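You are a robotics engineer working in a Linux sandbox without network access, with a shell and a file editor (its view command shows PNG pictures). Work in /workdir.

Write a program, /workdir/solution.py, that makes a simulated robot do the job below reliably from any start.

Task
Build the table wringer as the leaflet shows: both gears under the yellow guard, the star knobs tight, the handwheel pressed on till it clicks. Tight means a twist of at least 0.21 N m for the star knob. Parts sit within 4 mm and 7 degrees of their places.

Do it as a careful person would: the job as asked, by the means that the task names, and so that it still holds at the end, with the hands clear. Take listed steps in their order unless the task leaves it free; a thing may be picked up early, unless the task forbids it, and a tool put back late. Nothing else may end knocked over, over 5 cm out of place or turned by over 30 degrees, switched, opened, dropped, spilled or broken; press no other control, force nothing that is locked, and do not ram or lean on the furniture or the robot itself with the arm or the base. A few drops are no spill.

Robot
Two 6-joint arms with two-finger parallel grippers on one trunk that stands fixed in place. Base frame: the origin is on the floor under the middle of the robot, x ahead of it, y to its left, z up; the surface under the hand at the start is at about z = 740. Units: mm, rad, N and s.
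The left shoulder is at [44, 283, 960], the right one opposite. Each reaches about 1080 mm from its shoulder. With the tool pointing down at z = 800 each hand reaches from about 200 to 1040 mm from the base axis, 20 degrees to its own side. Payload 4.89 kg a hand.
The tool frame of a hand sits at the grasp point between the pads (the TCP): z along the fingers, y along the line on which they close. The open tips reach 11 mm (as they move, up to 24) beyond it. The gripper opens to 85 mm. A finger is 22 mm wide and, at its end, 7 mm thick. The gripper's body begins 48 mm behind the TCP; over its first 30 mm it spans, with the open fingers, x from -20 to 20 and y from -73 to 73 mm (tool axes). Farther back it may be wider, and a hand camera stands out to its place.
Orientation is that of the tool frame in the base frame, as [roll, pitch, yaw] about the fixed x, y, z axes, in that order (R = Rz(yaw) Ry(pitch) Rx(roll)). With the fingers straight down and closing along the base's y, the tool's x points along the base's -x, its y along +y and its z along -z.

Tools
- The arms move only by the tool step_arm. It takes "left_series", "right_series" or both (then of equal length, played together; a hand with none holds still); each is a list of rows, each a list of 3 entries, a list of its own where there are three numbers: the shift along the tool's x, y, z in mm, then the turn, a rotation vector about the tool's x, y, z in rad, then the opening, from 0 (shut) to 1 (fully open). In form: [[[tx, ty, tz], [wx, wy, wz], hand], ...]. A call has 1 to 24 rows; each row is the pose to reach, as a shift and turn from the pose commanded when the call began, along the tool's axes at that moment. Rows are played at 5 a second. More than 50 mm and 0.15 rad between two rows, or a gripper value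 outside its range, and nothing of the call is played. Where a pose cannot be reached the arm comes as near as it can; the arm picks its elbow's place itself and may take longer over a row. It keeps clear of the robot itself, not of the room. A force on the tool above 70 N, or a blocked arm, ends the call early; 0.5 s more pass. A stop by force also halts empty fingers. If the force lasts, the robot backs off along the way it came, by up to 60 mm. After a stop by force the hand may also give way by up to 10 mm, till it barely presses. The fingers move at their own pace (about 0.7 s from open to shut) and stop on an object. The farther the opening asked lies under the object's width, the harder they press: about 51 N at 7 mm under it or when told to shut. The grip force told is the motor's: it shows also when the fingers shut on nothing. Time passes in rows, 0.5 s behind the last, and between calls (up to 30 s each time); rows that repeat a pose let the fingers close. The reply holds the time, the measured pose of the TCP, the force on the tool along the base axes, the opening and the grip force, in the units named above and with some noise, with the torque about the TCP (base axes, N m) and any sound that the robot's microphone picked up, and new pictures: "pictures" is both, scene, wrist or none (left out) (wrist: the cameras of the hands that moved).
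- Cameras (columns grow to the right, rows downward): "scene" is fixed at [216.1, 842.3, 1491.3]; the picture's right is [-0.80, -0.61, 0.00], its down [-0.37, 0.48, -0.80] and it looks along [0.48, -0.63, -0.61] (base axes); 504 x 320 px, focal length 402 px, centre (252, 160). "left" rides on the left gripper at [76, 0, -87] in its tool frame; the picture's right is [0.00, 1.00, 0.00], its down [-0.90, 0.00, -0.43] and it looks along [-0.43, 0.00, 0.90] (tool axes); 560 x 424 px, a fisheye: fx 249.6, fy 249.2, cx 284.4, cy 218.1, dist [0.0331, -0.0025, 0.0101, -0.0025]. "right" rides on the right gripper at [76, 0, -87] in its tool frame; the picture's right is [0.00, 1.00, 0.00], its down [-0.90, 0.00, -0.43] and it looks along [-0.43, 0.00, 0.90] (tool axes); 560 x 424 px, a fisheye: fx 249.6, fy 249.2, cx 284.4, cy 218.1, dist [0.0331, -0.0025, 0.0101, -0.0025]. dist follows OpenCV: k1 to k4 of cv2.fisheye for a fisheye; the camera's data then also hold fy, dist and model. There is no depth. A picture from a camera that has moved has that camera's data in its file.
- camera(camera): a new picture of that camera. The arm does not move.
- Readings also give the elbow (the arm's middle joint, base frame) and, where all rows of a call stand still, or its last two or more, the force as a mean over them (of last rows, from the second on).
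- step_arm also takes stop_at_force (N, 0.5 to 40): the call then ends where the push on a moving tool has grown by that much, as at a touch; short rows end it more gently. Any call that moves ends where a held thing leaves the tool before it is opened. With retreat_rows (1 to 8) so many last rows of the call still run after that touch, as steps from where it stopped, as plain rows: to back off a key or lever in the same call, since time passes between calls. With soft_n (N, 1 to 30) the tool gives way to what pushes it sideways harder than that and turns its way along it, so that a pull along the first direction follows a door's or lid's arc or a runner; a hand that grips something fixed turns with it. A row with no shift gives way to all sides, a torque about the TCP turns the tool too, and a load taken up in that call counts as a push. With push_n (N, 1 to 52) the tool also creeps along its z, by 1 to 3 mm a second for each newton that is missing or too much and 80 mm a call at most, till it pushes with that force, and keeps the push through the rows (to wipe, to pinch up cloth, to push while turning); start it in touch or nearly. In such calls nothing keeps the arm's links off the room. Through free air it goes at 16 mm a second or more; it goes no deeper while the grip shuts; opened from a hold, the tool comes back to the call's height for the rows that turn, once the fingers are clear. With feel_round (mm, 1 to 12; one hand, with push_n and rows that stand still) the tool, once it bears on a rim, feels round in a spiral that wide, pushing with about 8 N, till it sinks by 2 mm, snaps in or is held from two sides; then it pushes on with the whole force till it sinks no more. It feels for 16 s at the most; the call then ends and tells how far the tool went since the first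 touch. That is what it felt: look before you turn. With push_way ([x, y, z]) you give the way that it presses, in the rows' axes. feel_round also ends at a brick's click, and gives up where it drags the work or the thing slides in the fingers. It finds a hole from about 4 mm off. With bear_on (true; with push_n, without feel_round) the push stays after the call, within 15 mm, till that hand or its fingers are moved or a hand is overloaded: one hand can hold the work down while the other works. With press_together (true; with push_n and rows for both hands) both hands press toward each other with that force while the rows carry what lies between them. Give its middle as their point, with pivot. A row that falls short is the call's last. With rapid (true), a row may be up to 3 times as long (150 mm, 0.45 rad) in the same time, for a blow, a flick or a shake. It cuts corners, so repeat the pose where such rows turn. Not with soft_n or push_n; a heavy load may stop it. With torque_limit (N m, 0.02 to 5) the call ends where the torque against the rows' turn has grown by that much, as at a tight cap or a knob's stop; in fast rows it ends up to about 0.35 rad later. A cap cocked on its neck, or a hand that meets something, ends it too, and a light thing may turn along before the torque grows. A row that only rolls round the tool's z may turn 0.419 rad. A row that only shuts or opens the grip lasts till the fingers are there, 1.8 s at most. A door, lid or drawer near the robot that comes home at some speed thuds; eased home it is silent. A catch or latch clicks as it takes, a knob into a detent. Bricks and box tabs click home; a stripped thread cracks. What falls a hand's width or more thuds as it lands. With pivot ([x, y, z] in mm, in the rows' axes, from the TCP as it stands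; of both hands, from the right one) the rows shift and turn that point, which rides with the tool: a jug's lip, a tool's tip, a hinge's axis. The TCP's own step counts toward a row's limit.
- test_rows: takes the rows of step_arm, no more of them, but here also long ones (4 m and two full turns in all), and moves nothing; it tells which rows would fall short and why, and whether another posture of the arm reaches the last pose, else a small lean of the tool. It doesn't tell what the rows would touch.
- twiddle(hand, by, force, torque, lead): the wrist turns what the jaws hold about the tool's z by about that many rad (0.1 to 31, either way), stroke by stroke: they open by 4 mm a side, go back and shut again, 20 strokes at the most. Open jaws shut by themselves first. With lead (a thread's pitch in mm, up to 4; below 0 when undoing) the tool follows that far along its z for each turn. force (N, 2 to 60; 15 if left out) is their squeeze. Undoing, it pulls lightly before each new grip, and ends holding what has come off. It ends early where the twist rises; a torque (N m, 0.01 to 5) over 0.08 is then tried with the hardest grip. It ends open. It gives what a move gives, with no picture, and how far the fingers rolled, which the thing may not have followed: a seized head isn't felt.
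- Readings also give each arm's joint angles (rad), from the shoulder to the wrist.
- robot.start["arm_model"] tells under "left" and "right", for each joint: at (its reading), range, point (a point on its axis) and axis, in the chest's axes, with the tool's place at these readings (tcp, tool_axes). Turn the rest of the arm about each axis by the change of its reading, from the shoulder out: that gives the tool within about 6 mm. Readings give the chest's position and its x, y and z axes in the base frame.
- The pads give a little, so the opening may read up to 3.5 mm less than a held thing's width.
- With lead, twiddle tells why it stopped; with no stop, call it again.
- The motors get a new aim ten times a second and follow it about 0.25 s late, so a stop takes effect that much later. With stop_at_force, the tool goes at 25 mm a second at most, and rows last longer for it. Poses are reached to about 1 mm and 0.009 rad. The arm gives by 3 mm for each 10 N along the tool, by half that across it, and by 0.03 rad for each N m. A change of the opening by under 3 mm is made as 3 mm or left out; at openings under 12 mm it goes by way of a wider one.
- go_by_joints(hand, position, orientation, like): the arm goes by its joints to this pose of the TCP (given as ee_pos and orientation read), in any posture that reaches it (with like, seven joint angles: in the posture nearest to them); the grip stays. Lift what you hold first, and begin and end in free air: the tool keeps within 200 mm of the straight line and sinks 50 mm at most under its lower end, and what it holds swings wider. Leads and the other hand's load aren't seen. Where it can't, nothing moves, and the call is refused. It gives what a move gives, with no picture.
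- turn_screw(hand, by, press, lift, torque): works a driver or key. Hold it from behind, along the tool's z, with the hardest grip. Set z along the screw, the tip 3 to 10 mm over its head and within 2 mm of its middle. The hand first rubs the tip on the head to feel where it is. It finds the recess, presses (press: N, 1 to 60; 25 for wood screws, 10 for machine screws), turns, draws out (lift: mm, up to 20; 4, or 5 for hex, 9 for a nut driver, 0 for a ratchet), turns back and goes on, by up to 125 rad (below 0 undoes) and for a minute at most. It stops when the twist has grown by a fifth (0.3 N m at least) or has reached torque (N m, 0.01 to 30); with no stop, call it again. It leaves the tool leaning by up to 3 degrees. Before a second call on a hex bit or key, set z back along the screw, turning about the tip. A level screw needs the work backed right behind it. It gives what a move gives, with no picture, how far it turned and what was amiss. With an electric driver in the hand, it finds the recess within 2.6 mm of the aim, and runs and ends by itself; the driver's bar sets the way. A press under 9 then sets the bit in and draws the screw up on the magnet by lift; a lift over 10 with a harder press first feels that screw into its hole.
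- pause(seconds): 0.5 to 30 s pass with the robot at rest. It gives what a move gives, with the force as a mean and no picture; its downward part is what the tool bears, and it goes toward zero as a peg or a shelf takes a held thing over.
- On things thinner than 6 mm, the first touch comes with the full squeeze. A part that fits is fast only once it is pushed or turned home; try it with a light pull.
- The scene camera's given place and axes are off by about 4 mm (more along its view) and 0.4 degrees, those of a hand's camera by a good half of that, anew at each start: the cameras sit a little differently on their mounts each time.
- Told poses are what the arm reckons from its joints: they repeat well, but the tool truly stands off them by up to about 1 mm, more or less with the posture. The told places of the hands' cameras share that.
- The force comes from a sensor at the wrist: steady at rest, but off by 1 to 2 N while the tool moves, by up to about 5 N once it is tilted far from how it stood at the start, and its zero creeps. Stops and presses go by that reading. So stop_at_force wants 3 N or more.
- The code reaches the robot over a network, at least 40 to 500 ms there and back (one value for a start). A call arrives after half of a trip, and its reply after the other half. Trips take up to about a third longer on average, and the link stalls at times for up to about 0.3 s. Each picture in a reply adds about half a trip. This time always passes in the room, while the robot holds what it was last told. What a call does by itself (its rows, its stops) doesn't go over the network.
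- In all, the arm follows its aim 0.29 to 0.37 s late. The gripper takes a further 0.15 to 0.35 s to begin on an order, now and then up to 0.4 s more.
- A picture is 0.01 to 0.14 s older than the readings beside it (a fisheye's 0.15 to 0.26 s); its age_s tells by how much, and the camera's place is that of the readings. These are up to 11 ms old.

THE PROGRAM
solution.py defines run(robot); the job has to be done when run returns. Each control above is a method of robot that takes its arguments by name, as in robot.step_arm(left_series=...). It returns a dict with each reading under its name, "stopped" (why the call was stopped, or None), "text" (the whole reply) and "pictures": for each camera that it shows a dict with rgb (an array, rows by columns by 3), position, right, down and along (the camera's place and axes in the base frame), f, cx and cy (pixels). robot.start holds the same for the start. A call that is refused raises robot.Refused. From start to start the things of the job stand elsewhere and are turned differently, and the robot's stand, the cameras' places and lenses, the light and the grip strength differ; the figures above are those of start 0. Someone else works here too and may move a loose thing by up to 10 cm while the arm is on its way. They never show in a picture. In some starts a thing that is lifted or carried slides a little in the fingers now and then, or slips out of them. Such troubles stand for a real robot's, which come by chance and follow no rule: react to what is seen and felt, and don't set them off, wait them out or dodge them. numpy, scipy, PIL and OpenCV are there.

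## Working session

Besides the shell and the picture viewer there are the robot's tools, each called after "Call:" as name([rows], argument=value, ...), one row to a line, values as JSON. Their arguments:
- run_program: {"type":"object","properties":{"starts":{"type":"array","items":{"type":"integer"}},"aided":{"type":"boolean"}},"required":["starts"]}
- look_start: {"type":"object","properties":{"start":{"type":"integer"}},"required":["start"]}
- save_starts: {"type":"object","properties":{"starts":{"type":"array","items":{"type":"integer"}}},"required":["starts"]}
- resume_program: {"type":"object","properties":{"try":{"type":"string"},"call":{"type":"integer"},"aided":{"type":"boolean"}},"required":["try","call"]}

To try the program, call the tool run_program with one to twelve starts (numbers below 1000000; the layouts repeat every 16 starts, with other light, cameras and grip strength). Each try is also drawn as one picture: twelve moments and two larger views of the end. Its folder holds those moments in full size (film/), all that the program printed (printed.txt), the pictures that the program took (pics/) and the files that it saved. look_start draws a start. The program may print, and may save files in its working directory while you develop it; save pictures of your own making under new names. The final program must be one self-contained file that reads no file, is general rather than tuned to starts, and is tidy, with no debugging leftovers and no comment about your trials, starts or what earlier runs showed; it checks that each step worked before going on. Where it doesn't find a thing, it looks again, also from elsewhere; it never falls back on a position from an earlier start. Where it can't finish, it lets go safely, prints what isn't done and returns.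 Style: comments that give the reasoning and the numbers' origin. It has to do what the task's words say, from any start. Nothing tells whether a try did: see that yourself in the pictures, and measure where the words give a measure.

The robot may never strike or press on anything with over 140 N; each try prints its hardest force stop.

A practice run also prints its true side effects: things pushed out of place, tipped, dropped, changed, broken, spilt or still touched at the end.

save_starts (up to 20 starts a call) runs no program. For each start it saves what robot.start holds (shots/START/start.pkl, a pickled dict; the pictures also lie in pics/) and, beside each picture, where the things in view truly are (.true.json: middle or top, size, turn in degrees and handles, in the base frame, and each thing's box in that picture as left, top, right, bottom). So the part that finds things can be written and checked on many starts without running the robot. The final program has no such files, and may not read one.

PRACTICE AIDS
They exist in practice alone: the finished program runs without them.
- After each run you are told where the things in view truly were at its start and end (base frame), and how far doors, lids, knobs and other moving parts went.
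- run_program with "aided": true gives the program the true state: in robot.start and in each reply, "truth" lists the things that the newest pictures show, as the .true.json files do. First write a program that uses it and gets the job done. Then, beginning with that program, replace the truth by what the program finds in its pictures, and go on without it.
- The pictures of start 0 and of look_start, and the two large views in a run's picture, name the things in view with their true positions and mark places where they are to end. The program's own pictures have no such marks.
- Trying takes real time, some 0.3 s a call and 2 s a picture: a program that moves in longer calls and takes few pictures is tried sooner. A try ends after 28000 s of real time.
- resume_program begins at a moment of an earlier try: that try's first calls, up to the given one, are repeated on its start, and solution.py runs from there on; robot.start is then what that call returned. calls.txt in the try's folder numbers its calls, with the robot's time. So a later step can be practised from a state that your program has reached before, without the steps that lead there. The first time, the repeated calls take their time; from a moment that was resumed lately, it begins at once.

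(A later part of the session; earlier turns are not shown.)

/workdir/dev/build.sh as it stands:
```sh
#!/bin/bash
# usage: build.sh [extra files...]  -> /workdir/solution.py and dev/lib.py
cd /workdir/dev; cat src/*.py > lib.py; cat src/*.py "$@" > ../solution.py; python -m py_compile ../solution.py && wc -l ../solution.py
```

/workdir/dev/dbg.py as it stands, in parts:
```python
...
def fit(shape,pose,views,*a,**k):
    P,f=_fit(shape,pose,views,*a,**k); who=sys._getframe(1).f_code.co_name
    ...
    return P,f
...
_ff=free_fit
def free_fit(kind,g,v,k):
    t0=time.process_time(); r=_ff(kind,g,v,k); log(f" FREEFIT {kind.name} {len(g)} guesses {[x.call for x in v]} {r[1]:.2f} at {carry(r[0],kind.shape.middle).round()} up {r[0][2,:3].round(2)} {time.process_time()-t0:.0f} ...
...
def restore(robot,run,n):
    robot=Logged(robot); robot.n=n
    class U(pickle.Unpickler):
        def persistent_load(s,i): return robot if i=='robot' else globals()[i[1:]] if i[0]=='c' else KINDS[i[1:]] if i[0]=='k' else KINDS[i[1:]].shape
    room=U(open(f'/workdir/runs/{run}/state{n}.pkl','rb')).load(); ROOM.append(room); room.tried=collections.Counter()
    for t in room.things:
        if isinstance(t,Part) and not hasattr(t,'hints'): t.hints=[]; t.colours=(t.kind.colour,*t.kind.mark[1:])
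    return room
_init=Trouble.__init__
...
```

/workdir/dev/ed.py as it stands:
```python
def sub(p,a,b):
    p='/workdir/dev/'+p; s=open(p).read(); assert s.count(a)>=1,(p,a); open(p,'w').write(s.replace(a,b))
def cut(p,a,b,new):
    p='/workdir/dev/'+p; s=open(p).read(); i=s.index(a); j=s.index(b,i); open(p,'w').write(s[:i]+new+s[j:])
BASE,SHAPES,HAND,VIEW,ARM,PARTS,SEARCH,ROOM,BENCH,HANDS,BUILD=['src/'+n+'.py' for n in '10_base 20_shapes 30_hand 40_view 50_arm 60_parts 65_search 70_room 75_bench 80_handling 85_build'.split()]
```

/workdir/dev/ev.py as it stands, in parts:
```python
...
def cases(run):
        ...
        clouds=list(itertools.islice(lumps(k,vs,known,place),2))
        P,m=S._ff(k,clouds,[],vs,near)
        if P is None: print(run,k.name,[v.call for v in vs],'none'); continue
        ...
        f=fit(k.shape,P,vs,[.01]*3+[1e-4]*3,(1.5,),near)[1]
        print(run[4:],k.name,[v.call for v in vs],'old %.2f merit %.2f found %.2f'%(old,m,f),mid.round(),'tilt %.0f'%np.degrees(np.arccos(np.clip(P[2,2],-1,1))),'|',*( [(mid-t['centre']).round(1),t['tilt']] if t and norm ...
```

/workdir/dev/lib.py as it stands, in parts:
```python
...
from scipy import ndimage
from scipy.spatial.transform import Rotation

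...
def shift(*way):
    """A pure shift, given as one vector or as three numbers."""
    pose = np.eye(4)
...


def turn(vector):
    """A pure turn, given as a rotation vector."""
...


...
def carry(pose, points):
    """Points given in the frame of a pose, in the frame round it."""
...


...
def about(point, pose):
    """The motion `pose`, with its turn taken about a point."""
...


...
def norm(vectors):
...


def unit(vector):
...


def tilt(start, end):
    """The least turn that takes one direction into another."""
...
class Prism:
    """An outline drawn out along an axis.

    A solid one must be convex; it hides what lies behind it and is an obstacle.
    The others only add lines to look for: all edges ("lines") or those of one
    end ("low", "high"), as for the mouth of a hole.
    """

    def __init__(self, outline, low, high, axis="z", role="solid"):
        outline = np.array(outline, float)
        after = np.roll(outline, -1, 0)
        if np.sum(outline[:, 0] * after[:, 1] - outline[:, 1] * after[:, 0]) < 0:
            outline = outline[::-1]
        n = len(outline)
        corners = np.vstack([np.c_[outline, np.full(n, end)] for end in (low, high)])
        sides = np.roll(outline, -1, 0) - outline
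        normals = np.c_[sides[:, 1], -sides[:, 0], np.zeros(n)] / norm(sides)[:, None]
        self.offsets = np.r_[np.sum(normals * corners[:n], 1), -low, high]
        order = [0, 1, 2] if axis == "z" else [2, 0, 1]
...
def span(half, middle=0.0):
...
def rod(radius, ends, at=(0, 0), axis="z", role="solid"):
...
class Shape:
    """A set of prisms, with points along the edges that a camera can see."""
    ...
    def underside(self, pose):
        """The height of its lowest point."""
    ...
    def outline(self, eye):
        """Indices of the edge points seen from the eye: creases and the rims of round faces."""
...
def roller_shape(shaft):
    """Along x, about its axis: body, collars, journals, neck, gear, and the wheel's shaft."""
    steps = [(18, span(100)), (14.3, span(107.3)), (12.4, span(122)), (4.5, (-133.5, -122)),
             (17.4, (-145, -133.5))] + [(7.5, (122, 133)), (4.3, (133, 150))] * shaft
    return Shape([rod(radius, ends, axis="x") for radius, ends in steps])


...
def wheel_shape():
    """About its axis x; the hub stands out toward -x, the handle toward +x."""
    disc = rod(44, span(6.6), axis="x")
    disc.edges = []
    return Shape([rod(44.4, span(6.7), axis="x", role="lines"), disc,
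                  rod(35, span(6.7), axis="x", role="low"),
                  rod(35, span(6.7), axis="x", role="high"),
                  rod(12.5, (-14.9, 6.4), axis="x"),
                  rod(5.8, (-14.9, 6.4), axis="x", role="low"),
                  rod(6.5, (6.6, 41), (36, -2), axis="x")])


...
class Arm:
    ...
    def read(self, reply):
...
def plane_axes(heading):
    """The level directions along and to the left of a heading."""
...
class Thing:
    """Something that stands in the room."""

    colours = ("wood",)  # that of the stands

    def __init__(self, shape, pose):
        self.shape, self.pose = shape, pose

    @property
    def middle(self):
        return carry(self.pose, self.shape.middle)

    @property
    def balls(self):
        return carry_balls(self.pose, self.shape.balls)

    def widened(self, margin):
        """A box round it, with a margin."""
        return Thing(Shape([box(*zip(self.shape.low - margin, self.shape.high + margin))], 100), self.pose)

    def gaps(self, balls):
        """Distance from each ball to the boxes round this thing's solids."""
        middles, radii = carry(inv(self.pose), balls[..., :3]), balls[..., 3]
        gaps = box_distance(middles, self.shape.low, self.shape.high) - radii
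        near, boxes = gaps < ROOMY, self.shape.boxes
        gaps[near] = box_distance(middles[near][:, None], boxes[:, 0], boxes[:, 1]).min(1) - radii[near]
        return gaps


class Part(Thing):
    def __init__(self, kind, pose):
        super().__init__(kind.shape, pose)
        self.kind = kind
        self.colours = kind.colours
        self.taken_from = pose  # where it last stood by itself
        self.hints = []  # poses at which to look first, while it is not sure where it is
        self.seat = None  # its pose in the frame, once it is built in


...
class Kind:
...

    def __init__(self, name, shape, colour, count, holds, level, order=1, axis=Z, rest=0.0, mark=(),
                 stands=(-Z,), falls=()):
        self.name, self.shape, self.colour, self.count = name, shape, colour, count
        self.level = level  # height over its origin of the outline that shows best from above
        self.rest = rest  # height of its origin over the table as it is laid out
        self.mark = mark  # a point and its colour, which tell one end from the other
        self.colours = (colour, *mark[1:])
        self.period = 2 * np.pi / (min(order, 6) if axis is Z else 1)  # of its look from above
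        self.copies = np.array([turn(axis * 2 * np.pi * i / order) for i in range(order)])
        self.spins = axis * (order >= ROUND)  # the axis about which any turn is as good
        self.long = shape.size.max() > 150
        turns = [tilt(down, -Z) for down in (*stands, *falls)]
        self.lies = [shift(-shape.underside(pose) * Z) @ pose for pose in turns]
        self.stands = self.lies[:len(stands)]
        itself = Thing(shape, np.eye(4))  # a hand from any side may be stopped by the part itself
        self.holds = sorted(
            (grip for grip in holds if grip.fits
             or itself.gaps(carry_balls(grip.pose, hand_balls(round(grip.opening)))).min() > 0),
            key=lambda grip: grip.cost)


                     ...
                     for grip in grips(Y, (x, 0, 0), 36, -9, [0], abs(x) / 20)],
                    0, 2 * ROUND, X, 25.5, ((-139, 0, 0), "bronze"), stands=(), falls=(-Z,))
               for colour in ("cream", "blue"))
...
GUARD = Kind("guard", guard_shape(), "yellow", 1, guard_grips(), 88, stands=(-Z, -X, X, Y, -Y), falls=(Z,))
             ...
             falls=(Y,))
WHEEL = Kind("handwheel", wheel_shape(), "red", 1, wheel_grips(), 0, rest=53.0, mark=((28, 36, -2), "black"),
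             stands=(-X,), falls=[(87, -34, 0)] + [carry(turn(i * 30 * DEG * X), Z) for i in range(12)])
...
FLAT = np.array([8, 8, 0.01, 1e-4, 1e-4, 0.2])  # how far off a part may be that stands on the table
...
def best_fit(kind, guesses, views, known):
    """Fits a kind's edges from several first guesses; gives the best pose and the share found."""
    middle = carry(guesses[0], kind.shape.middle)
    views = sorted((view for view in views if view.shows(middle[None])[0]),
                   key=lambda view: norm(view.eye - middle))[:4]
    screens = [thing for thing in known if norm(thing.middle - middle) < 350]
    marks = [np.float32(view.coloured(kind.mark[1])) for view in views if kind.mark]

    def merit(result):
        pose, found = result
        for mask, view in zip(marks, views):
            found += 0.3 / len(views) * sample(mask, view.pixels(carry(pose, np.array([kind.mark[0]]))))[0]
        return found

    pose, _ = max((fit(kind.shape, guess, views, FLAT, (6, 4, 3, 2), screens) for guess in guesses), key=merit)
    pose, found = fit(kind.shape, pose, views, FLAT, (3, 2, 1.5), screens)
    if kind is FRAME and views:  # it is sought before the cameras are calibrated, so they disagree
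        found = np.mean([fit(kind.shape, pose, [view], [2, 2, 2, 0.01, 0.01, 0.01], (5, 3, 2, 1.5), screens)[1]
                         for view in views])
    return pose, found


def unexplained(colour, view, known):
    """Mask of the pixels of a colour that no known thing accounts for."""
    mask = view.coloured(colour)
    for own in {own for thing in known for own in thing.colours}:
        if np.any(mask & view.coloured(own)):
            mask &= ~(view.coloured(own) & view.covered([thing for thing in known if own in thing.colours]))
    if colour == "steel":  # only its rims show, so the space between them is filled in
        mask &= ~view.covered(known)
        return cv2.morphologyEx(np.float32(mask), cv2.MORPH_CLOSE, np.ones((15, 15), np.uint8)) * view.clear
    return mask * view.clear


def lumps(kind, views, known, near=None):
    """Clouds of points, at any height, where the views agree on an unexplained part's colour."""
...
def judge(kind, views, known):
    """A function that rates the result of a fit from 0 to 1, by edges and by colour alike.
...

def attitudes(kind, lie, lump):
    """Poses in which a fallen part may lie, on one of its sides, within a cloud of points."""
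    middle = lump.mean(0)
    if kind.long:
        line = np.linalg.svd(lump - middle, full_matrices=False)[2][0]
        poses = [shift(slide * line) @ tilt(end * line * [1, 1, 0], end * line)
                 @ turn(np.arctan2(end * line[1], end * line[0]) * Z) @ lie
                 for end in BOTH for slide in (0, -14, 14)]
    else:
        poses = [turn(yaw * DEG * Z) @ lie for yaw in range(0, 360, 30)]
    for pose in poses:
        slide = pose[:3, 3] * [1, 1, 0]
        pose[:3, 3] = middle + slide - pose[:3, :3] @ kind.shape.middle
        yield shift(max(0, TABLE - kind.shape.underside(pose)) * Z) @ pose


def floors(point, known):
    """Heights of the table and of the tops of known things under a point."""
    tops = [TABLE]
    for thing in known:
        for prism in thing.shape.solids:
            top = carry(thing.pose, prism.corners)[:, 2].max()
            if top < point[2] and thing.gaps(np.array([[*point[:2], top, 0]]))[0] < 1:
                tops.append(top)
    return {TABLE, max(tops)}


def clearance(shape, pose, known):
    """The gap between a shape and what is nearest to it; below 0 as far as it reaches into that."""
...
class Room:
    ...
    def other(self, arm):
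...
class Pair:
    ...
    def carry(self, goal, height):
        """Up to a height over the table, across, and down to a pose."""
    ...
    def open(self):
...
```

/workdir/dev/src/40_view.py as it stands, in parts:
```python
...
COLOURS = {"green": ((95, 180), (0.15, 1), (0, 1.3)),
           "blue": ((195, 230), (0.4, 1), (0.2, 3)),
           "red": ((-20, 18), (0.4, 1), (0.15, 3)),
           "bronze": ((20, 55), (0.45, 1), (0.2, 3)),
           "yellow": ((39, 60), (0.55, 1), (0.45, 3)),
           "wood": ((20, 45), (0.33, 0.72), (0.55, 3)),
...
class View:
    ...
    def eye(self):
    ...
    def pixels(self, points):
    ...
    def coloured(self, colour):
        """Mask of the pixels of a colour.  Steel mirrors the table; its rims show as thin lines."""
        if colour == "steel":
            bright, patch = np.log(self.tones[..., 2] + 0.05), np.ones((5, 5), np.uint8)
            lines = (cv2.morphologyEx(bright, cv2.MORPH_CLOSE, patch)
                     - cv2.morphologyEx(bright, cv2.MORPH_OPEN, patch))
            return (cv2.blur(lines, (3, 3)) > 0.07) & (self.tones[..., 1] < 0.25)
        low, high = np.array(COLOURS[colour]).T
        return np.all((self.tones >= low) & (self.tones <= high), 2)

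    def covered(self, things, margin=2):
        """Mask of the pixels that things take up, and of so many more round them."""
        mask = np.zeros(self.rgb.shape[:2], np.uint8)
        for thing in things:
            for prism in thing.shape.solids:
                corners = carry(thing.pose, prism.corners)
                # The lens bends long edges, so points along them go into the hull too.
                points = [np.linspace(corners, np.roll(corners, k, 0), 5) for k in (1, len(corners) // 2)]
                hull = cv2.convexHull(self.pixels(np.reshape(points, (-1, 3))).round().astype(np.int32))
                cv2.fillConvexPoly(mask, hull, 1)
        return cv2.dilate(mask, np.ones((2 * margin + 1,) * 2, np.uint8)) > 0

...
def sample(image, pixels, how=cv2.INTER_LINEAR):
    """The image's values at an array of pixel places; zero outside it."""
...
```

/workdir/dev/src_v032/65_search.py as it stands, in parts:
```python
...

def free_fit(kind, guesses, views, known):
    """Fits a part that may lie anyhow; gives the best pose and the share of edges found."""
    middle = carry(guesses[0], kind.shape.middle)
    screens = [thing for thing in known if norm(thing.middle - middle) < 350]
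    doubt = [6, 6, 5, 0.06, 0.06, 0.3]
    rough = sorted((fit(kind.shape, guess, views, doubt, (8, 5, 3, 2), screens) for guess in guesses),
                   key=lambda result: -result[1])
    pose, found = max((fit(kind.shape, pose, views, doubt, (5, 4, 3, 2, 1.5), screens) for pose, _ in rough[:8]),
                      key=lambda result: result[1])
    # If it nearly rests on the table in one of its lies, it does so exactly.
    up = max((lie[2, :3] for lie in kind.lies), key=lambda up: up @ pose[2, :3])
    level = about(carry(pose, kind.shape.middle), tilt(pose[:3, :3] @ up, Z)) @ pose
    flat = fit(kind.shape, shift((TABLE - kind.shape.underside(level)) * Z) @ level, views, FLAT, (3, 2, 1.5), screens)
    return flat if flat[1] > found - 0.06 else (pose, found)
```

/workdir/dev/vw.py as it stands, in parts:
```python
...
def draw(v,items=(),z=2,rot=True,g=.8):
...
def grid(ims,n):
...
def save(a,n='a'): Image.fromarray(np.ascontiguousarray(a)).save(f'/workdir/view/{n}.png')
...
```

View /workdir/view/a.png

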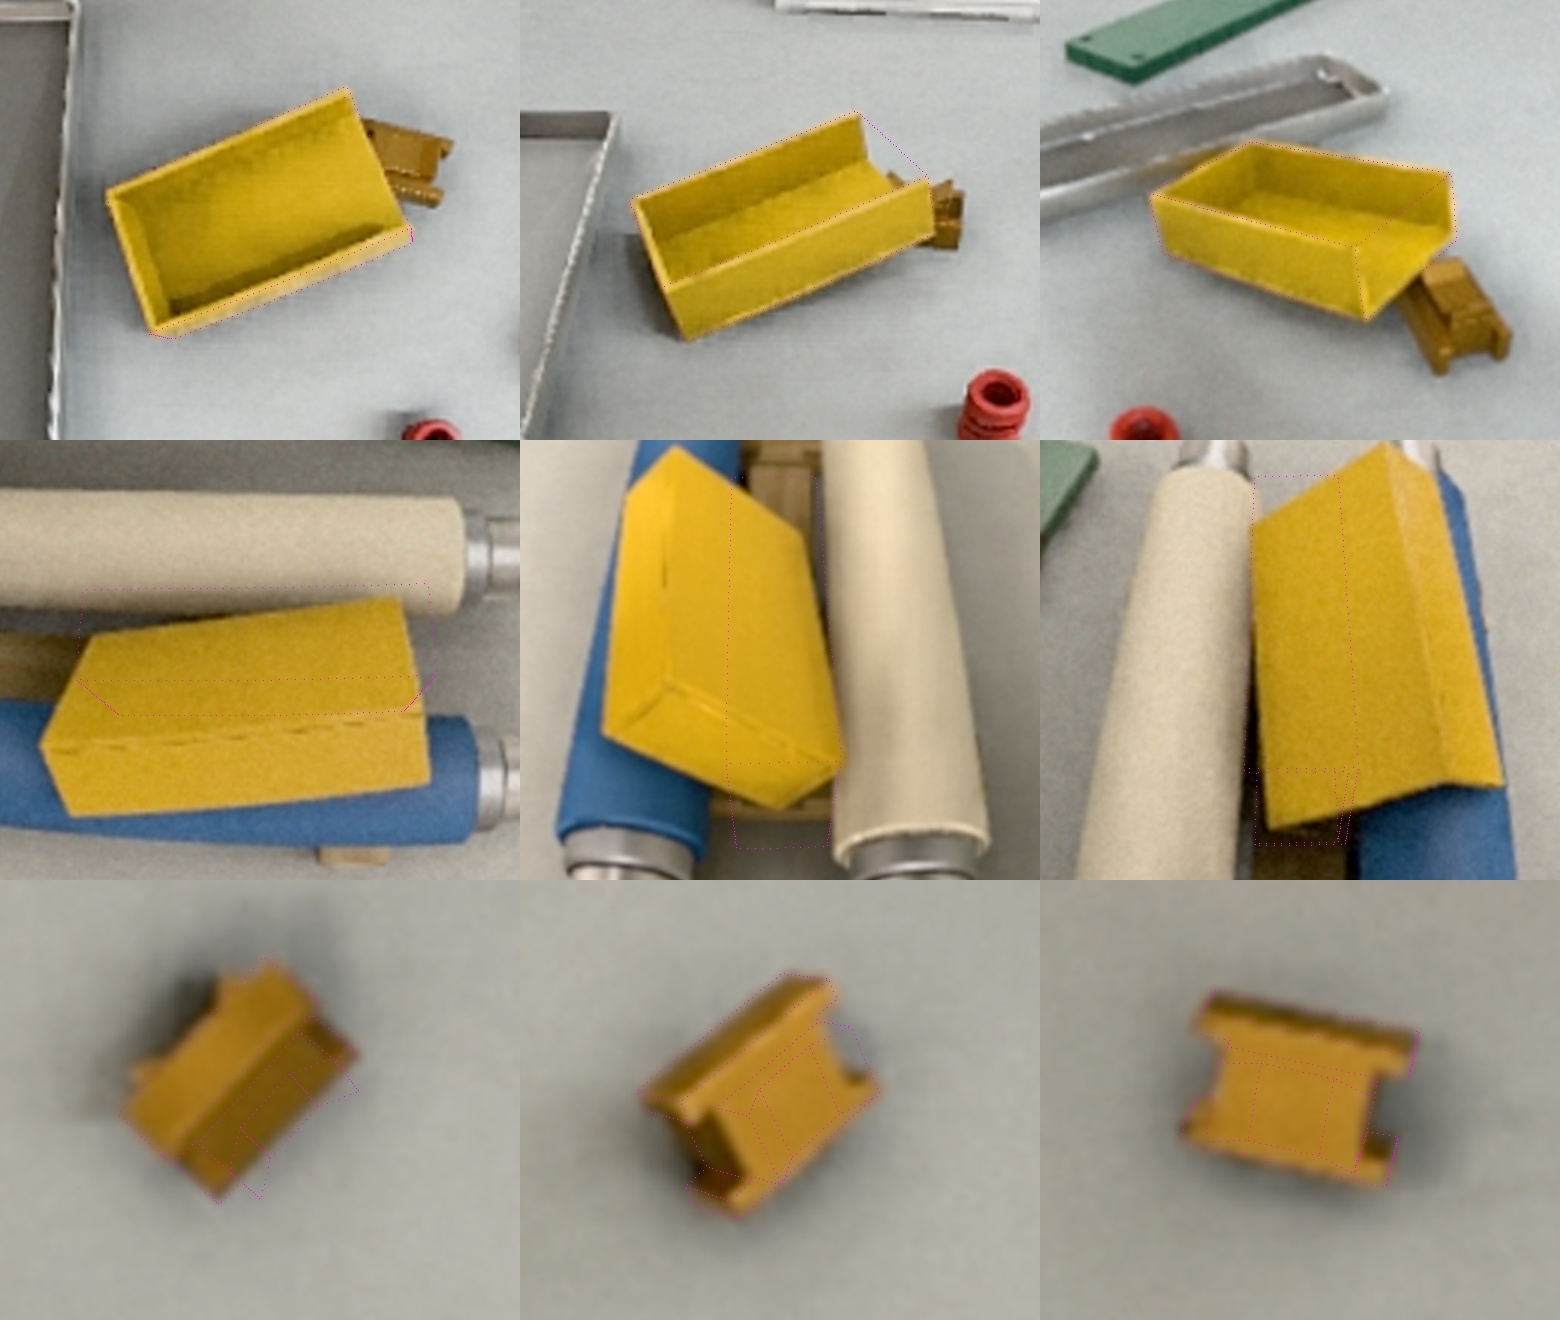

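```bash
cd /workdir/dev; cat > e.py <<'E'
from ed import *
cut(SEARCH,'def attitudes(kind, lie, lump):','def floors','''def tangent_planes(kind, cloud, view, known):
    """Planes (outward normal, offset) through the eye that touch a part's patch of colour."""
    middle, half = cloud.mean(0), norm(kind.shape.size) * 0.75
    screen = shift(middle) @ tilt(Z, unit(middle - view.eye))  # square to the line of sight
    places = np.mgrid[-half:half, -half:half, :1].reshape(3, *[int(np.ceil(2 * half))] * 2).transpose(1, 2, 0)
    own = np.any([unexplained(colour, view, known) for colour in kind.colours], 0)
    patch = sample(np.float32(own), view.pixels(carry(screen, places))) > 0.5
    labels = ndimage.label(ndimage.binary_dilation(patch, iterations=int(half / 20)))[0] * patch
    votes = np.bincount(labels.ravel(), np.exp(-(3 * norm(places) / half) ** 2).ravel())[1:]
    if not len(votes):
        return np.zeros((0, 4))
    ways = plane_axes(np.arange(16) * np.pi / 8)[0]
    slopes = (places[labels == 1 + votes.argmax()] @ ways.T).max(0) / norm(middle - view.eye)
    normals = (ways - slopes[:, None] * Z) @ screen[:3, :3].T / np.hypot(1, slopes)[:, None]
    return np.c_[normals, normals @ view.eye]


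def attitudes(kind, cloud, views, known):
    """Poses, of any orientation, in which a part just fills its patches of colour; the best first."""
    planes = np.vstack([tangent_planes(kind, cloud, view, known) for view in views])
    normals, offsets = planes[:, :3], planes[:, 3] - planes[:, :3] @ cloud.mean(0)
    corners = kind.shape.corners[ConvexHull(kind.shape.corners).vertices] - kind.shape.middle
    solver = np.linalg.solve(normals.T @ normals + 0.05 * np.eye(3), normals.T).T

    def misfit(turns):
        room = offsets - (normals @ turns @ corners.T).max(-1)
        shifts = room @ solver
        for _ in range(6):  # where the part is hidden, its patch ends too early
            shifts += np.clip(room - shifts @ normals.T, -1.5, 3) @ solver
        return np.log1p((room - shifts @ normals.T) ** 2 / 2).sum(-1), shifts

    random = np.random.default_rng(0)
    turns = Rotation.random(2000, random).as_matrix()
    turns = turns[misfit(turns)[0].argsort()[:40]]
    for spread in 0.15, 0.08, 0.04, 0.02:
        tries = Rotation.from_rotvec(random.normal(0, spread, (40, 3))).as_matrix()[:, None] @ turns
        turns = tries[misfit(tries)[0].argmin(0), np.arange(len(turns))]
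    misfits, shifts = misfit(turns)
    poses = []
    for i in misfits.argsort():
        pose = shift(cloud.mean(0) + shifts[i])
        pose[:3, :3] = turns[i]
        if all(np.trace(turns[i].T @ other[:3, :3] @ kind.copies[:, :3, :3], 0, 1, 2).max() < 2.9 for other in poses):
            poses.append(pose @ shift(-kind.shape.middle))
    return poses


''')
s=open('/workdir/dev/'+SEARCH).read()
s=s[:s.index('def free_fit')]+'''def free_fit(kind, guesses, views, known):
    """Fits a part that may lie anyhow; gives the best pose and its merit."""
    shape, judged = kind.shape, judge(kind, views, known)
    doubt = [4] * 3 + [8 / shape.size.max()] * 3

    def merit(result):  # nothing floats, and nothing lies in something else
        return judged(result) - max(0, abs(clearance(shape, result[0], known)) - 2.5) / 25

    def best(poses, count):
        return sorted((fit(shape, pose, views, doubt, (6, 4, 3, 2, 1.5), known) for pose in poses),
                      key=merit, reverse=True)[:count]

    # Turned half round, most parts have nearly the same outline.
    flips = [about(shape.middle, turn(np.pi * axis)) for axis in (0 * X, X, Y, Z)]
    results, level = best([pose @ flip for pose, _ in best(guesses, 4) for flip in flips], 4), []
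    for pose, _ in results:  # if it nearly rests on one of its sides, it does so exactly
        up, middle = max((lie[2, :3] for lie in kind.lies), key=lambda up: up @ pose[2, :3]), carry(pose, shape.middle)
        pose = about(middle, tilt(pose[:3, :3] @ up, Z)) @ pose
        level += [fit(shape, shift((floor - shape.underside(pose)) * Z) @ pose, views, FLAT, (5, 3, 2, 1.5), known)
                  for floor in floors(middle, known)]
    return max([(result[0], merit(result)) for result in level]
               + [(result[0], merit(result) - 0.06) for result in results], key=lambda option: option[1])
'''
open('/workdir/dev/'+SEARCH,'w').write(s)
sub(BASE,'from scipy.spatial.transform','from scipy.spatial import ConvexHull\nfrom scipy.spatial.transform')
sub('ev.py',"P,m=S._ff(k,clouds,[],vs,near)","G=[P for c in clouds for P in attitudes(k,c,vs,near)]; t1=time.time()-t0\n        P,m=S._ff(k,G,vs,near) if G else (None,0)")
sub('ev.py',"'%.0fs'%(time.time()-t0)","len(G),'%.0fs %.0fs'%(t1,time.time()-t0)")
E
python e.py; ./build.sh dbg.py; (OMP_NUM_THREADS=1 python ev.py 031_start42 032_start56 032_start34 032_start53 > /tmp/e1.txt 2>&1 &  OMP_NUM_THREADS=1 python ev.py 031_start43  > /tmp/e2.txt 2>&1; wait); cat /tmp/e1.txt /tmp/e2.txt | grep -v "merit 0.[0-3].*FALSE"
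```

```text
2392 ../solution.py
start42 bronze block [67, 69, 71] old 0.79 merit 0.81 found 0.77 [752. 513. 750.] tilt 0 | [-1.1  0.1 -0. ] 0 8 1s 3s
start42 star knob [73, 75, 79] old 0.74 merit 0.66 found 0.75 [646. 292. 749.] tilt 0 | [-0.7  0.   0.3] 0 4 1s 3s
start42 bronze block [116, 118, 120] old 0.79 merit 0.81 found 0.79 [772. 512. 750.] tilt 0 | [-0.2  0.  -0. ] 0 10 1s 3s
start42 spring [209, 211, 214] old 0.82 merit 0.75 found 0.91 [763. 201. 747.] tilt 171 | [ 0.3  1.5 -3.1] 0 2 1s 2s
start42 star knob [252, 254, 257] old 0.77 merit 0.70 found 0.68 [765. 174. 749.] tilt 180 | FALSE 2 1s 3s
start42 guard [295, 297, 301] old 0.81 merit 0.75 found 0.81 [830. 263. 761.] tilt 76 | [ 0.5  0.2 -1. ] 103 23 1s 5s
start42 bronze block [341, 344, 346] old 0.81 merit 0.82 found 0.81 [775.  96. 750.] tilt 0 | [-0.1  0.1 -0. ] 0 20 1s 6s
start42 spring [438, 440, 443] old 0.76 merit 0.69 found 0.75 [722.  98. 748.] tilt 90 | [ 0.5  0.1 -0.5] 90 2 1s 2s
start42 star knob [488, 491, 494] old 0.77 merit 0.65 found 0.66 [751. 100. 749.] tilt 180 | [-0.3 -0.2  0.4] 180 6 2s 4s
start56 bronze block [87, 89, 91] old 0.71 merit 0.76 found 0.67 [827. 505. 750.] tilt 0 | [-0.8 -0.2 -0. ] 0 8 1s 3s
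start56 bronze block [140, 142, 144] old 0.55 merit 0.78 found 0.83 [717. 489. 751.] tilt 124 | [0.1 0.2 0.2] 123 5 1s 2s
start34 bronze block [102, 104, 107] old 0.69 merit 0.76 found 0.69 [840. 219. 750.] tilt 0 | [-0.3 -0.4 -0. ] 0 5 1s 4s
start34 spring [227, 229, 232] old 0.77 merit 0.73 found 0.69 [693. 181. 748.] tilt 90 | [ 0.1  0.3 -0.5] 90 4 1s 3s
start53 spring [249, 251, 254] old 0.86 merit 0.82 found 0.89 [961. 455. 748.] tilt 179 | [ 0.5 -1.  -2. ] 0 2 1s 2s
start53 black block [272, 274, 278] old 0.30 merit 0.73 found 0.73 [ 722. -511.  754.] tilt 0 | [0.4 0.2 0.3] 0 10 1s 3s
start53 black block [306, 308, 310] old 0.74 merit 0.73 found 0.74 [ 723. -510.  754.] tilt 0 | [1.1 0.8 0.2] 0 6 1s 2s
start53 spring [391, 393] old 0.69 merit 0.76 found 0.75 [1032.  270.  748.] tilt 90 | [ 0.1 -0.5 -0.5] 90 3 1s 2s
start43 bronze block [67, 69, 72] old 0.69 merit 0.75 found 0.63 [812. 166. 750.] tilt 180 | [ 0.  -0.1 -0. ] 180 6 1s 4s
start43 black block [155, 157, 161] old 0.53 merit 0.61 found 0.53 [ 757. -413.  758.] tilt 90 | [ 0.  -0.9 -0.3] 90 8 1s 3s
start43 spring [248, 250, 254] old 0.80 merit 0.77 found 0.80 [864. 230. 762.] tilt 6 | [ 0.3 -0.2 -1.6] 0 2 1s 2s
start43 star knob [305, 307, 309] old 0.65 merit 0.57 found 0.58 [801. 470. 749.] tilt 0 | [-1.2  1.1  0.3] 0 7 1s 3s
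start43 guard [346, 349, 352] old 0.37 merit 0.39 found 0.21 [713.  64. 766.] tilt 90 | [ 12.9   2.9 -13. ] 82 23 1s 6s
start43 guard [354, 357, 360] old 0.32 merit 0.17 found 0.27 [723.  60. 766.] tilt 90 | [ 22.8  -0.7 -13. ] 82 29 2s 6s
start43 guard [362, 364, 367] old 0.43 merit 0.20 found 0.18 [707.  54. 766.] tilt 90 | [  7.3  -6.6 -13. ] 82 25 1s 6s
start43 guard [392, 395, 398] old 0.41 merit 0.18 found 0.32 [699.  64. 807.] tilt 48 | [-1.1  2.7 28.4] 82 39 1s 8s
start43 guard [411, 414, 417] old 0.34 merit 0.41 found 0.27 [713.  64. 766.] tilt 90 | [ 12.5   3.2 -13. ] 82 21 1s 6s
start43 guard [419, 421, 424] old 0.40 merit 0.16 found 0.20 [714.  45. 784.] tilt 0 | [ 14.1 -16.    5.5] 82 35 1s 7s
start43 guard [427, 429, 432] old 0.36 merit 0.21 found 0.18 [708.  58. 766.] tilt 90 | [  7.6  -2.7 -13. ] 82 27 1s 6s
start43 guard [453, 455, 458] old 0.34 merit 0.14 found 0.19 [706.  49. 790.] tilt 151 | [  6.2 -12.1  10.6] 82 30 1s 6s
start43 guard [476, 479, 482] old 0.41 merit 0.40 found 0.27 [712.  64. 766.] tilt 90 | [ 12.3   2.9 -13. ] 82 21 1s 5s
start43 guard [484, 487, 490] old 0.44 merit 0.32 found 0.18 [709.  61. 766.] tilt 90 | [  9.  -0. -13.] 82 25 1s 6s
start43 guard [492, 494, 497] old 0.28 merit 0.25 found 0.19 [707.  57. 766.] tilt 90 | [  6.8  -4.2 -13. ] 82 30 1s 6s
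start43 bronze block [566, 568, 570] old 0.54 merit 0.76 found 0.71 [742. 529. 762.] tilt 0 | [-1.3 -0.5 -0. ] 0 7 1s 3s
start43 bronze block [590, 592, 594] old 0.70 merit 0.74 found 0.68 [742. 530. 762.] tilt 0 | [-0.7 -0.3 -0. ] 0 8 1s 3s
start43 bronze block [639, 641, 643] old 0.79 merit 0.81 found 0.79 [646. 588. 752.] tilt 90 | [-0.7 -0.7 -0. ] 90 7 1s 2s
start43 black block [692, 694, 697] old 0.57 merit 0.69 found 0.57 [ 791. -127.  753.] tilt 58 | [-0.4  0.2 -0.5] 57 7 1s 4s
start43 black block [736, 738, 741] old 0.25 merit 0.57 found 0.56 [858. -76. 758.] tilt 73 | [ 0.3 -0.1 -0.5] 75 15 2s 6s
start43 spring [806, 808, 810] old 0.75 merit 0.74 found 0.79 [ 828. -122.  748.] tilt 178 | [-0.2 -0.6 -1.8] 180 2 1s 2s
start43 spring [837, 839, 841] old 0.93 merit 0.83 found 0.92 [ 868. -160.  748.] tilt 179 | [ 0.2 -0.2 -2.1] 180 2 1s 2s
start43 star knob [879, 881, 883] old 0.78 merit 0.73 found 0.78 [740. 311. 749.] tilt 0 | FALSE 7 2s 4s
start43 spring [886, 888, 890] old 0.75 merit 0.77 found 0.90 [ 871. -150.  749.] tilt 174 | FALSE 2 1s 2s
```

```bash
cd /workdir/dev; cat > e.py <<'E'
from ed import *
sub(SHAPES,'''    end ("low", "high"), as for the mouth of a hole.
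    """

    def __init__(self, outline, low, high, axis="z", role="solid"):''','''    end ("low", "high"), as for the mouth of a hole.
    """

    colour = None  # unless it differs from the rest of its part

    def __init__(self, outline, low, high, axis="z", role="solid"):''')
sub(SHAPES,'''    steps = [(18, span(100)), (14.3, span(107.3)), (12.4, span(122)), (4.5, (-133.5, -122)),
             (17.4, (-145, -133.5))] + [(7.5, (122, 133)), (4.3, (133, 150))] * shaft
    return Shape([rod(radius, ends, axis="x") for radius, ends in steps])
''','''    steps = [(18, span(100)), (14.3, span(107.3)), (12.4, span(122)), (4.5, (-133.5, -122))]
    steps += [(7.5, (122, 133)), (4.3, (133, 150))] * shaft
    gear = rod(17.4, (-145, -133.5), axis="x")
    gear.colour = "bronze"
    return Shape([rod(radius, ends, axis="x") for radius, ends in steps] + [gear])
''')
sub(SHAPES,'''Along x, about its axis: body, collars, journals, neck, gear, and the wheel's shaft.''','''Along x, about its axis: body, collars, journals, neck, the wheel's shaft, and the gear.''')
sub(SHAPES,'''    disc = rod(44, span(6.6), axis="x")
    disc.edges = []
''','''    disc, handle = rod(44, span(6.6), axis="x"), rod(6.5, (6.6, 41), (36, -2), axis="x")
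    disc.edges, handle.colour = [], "black"
''')
sub(SHAPES,'''role="low"),
                  rod(6.5, (6.6, 41), (36, -2), axis="x")])''','''role="low"), handle])''')
sub(VIEW,'''    def covered(self, things, margin=2):
        """Mask of the pixels that things take up, and of so many more round them."""
        mask = np.zeros(self.rgb.shape[:2], np.uint8)
        for thing in things:
            for prism in thing.shape.solids:
''','''    def covered(self, things, margin=2, colour=None):
        """Mask of the pixels that things take up, or their solids of one colour, with a margin."""
        mask = np.zeros(self.rgb.shape[:2], np.uint8)
        for thing in things:
            for prism in thing.shape.solids:
                if colour not in (None, prism.colour or thing.colour):
                    continue
''')
sub(PARTS,'''    colours = ("wood",)  # that of the stands''','''    colour = "wood"  # that of the stands''')
sub(PARTS,'''        self.kind = kind
        self.colours = kind.colours
''','''        self.kind, self.colour = kind, kind.colour
''')
sub(PARTS,'''        self.mark = mark  # a point and its colour, which tell one end from the other
        self.colours = (colour, *mark[1:])
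''','''        self.marks = [prism for prism in shape.solids if prism.colour]  # tell one end from the other
        self.colours = [colour] + [prism.colour for prism in self.marks]
''')
sub(PARTS,'rest=0.0, mark=(),\n                 stands','rest=0.0,\n                 stands')
sub(PARTS,'25.5, ((-139, 0, 0), "bronze"), stands','25.5, stands')
sub(PARTS,' rest=53.0, mark=((28, 36, -2), "black"),',' rest=53.0,')
cut(SEARCH,'    marks = [np.float32','    pose, _ = max((fit','''    marks = [(view, np.float32(view.coloured(mark.colour)), mark.corners.mean(0)[None])
             for view in views for mark in kind.marks]

    def merit(result):
        pose, found = result
        return found + sum(0.3 / len(marks) * sample(mask, view.pixels(carry(pose, point)))[0]
                           for view, mask, point in marks)

''')
cut(SEARCH,'    for own in {own for','    if colour == "steel"','''    for own in COLOURS:  # the ranges overlap
        if np.any(mask & view.coloured(own)):
            mask &= ~(view.coloured(own) & view.covered(known, colour=own))
''')
sub('dbg.py',"""        if isinstance(t,Part) and not hasattr(t,'hints'): t.hints=[]; t.colours=(t.kind.colour,*t.kind.mark[1:])
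""","""        if isinstance(t,Part): t.colour=t.kind.colour
""")
E
python e.py; ./build.sh dbg.py; cat > t.py <<'E'
from ev import *
ims=[]
for run,first in (('031_start42',295),('031_start43',346)):
    for k,vs,place,known,T,old in cases(run):
        if vs[0].call==first:
            near=[t for t in known if norm(t.middle-place)<350]
            clouds=list(itertools.islice(lumps(k,vs,known,place),2))
            G=[P for c in clouds for P in attitudes(k,c,vs,near)]; J=judge(k,vs,near)
            R=[fit(k.shape,g,vs,[4]*3+[.09]*3,(6,4,3,2,1.5),near) for g in G]
            for r in sorted(R,key=J,reverse=True)[:6]: print('%.2f found %.2f'%(J(r),r[1]),carry(r[0],k.shape.middle).round(),r[0][2,:3].round(2),'clear %.1f'%clearance(k.shape,r[0],near))
            P,m=S._ff(k,G,vs,near); z=3 if k is GUARD else 6
            for v in vs:
                a=draw(v,[(k.shape,P)],z,rot=False); px=(v.pixels(carry(P,k.shape.middle)[None])[0]*z).astype(int)
                a[cv2.resize(np.uint8(unexplained(k.colour,v,near)),None,fx=z,fy=z,interpolation=0)>0,2]=150
                ims.append(a[max(0,px[1]-220):px[1]+220,max(0,px[0]-260):px[0]+260][::-1,::-1])
save(grid(ims,3))
E
python t.py
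```

```text
2396 ../solution.py
0.81 found 0.81 [830. 263. 761.] [-0.97 -0.04  0.23] clear -2.3
0.81 found 0.76 [830. 263. 761.] [ 0.97  0.01 -0.23] clear -0.8
0.81 found 0.80 [830. 263. 761.] [-0.97 -0.05  0.23] clear -2.4
0.80 found 0.73 [830. 263. 762.] [ 0.97 -0.02 -0.23] clear -0.9
0.80 found 0.73 [830. 263. 762.] [ 0.97 -0.02 -0.23] clear -0.9
0.78 found 0.78 [830. 263. 761.] [-0.97  0.05 -0.23] clear -2.5
0.74 found 0.67 [699.  61. 779.] [-0.7  -0.7   0.15] clear 0.0
0.70 found 0.66 [699.  61. 778.] [-0.7   0.7  -0.14] clear -16.1
0.70 found 0.66 [699.  61. 778.] [-0.7   0.7  -0.15] clear -16.2
0.70 found 0.66 [699.  61. 779.] [-0.7   0.7  -0.15] clear -16.1
0.69 found 0.65 [699.  61. 779.] [-0.7   0.7  -0.15] clear -16.1
0.62 found 0.44 [699.  61. 779.] [ 0.71 -0.69 -0.14] clear -15.1
```

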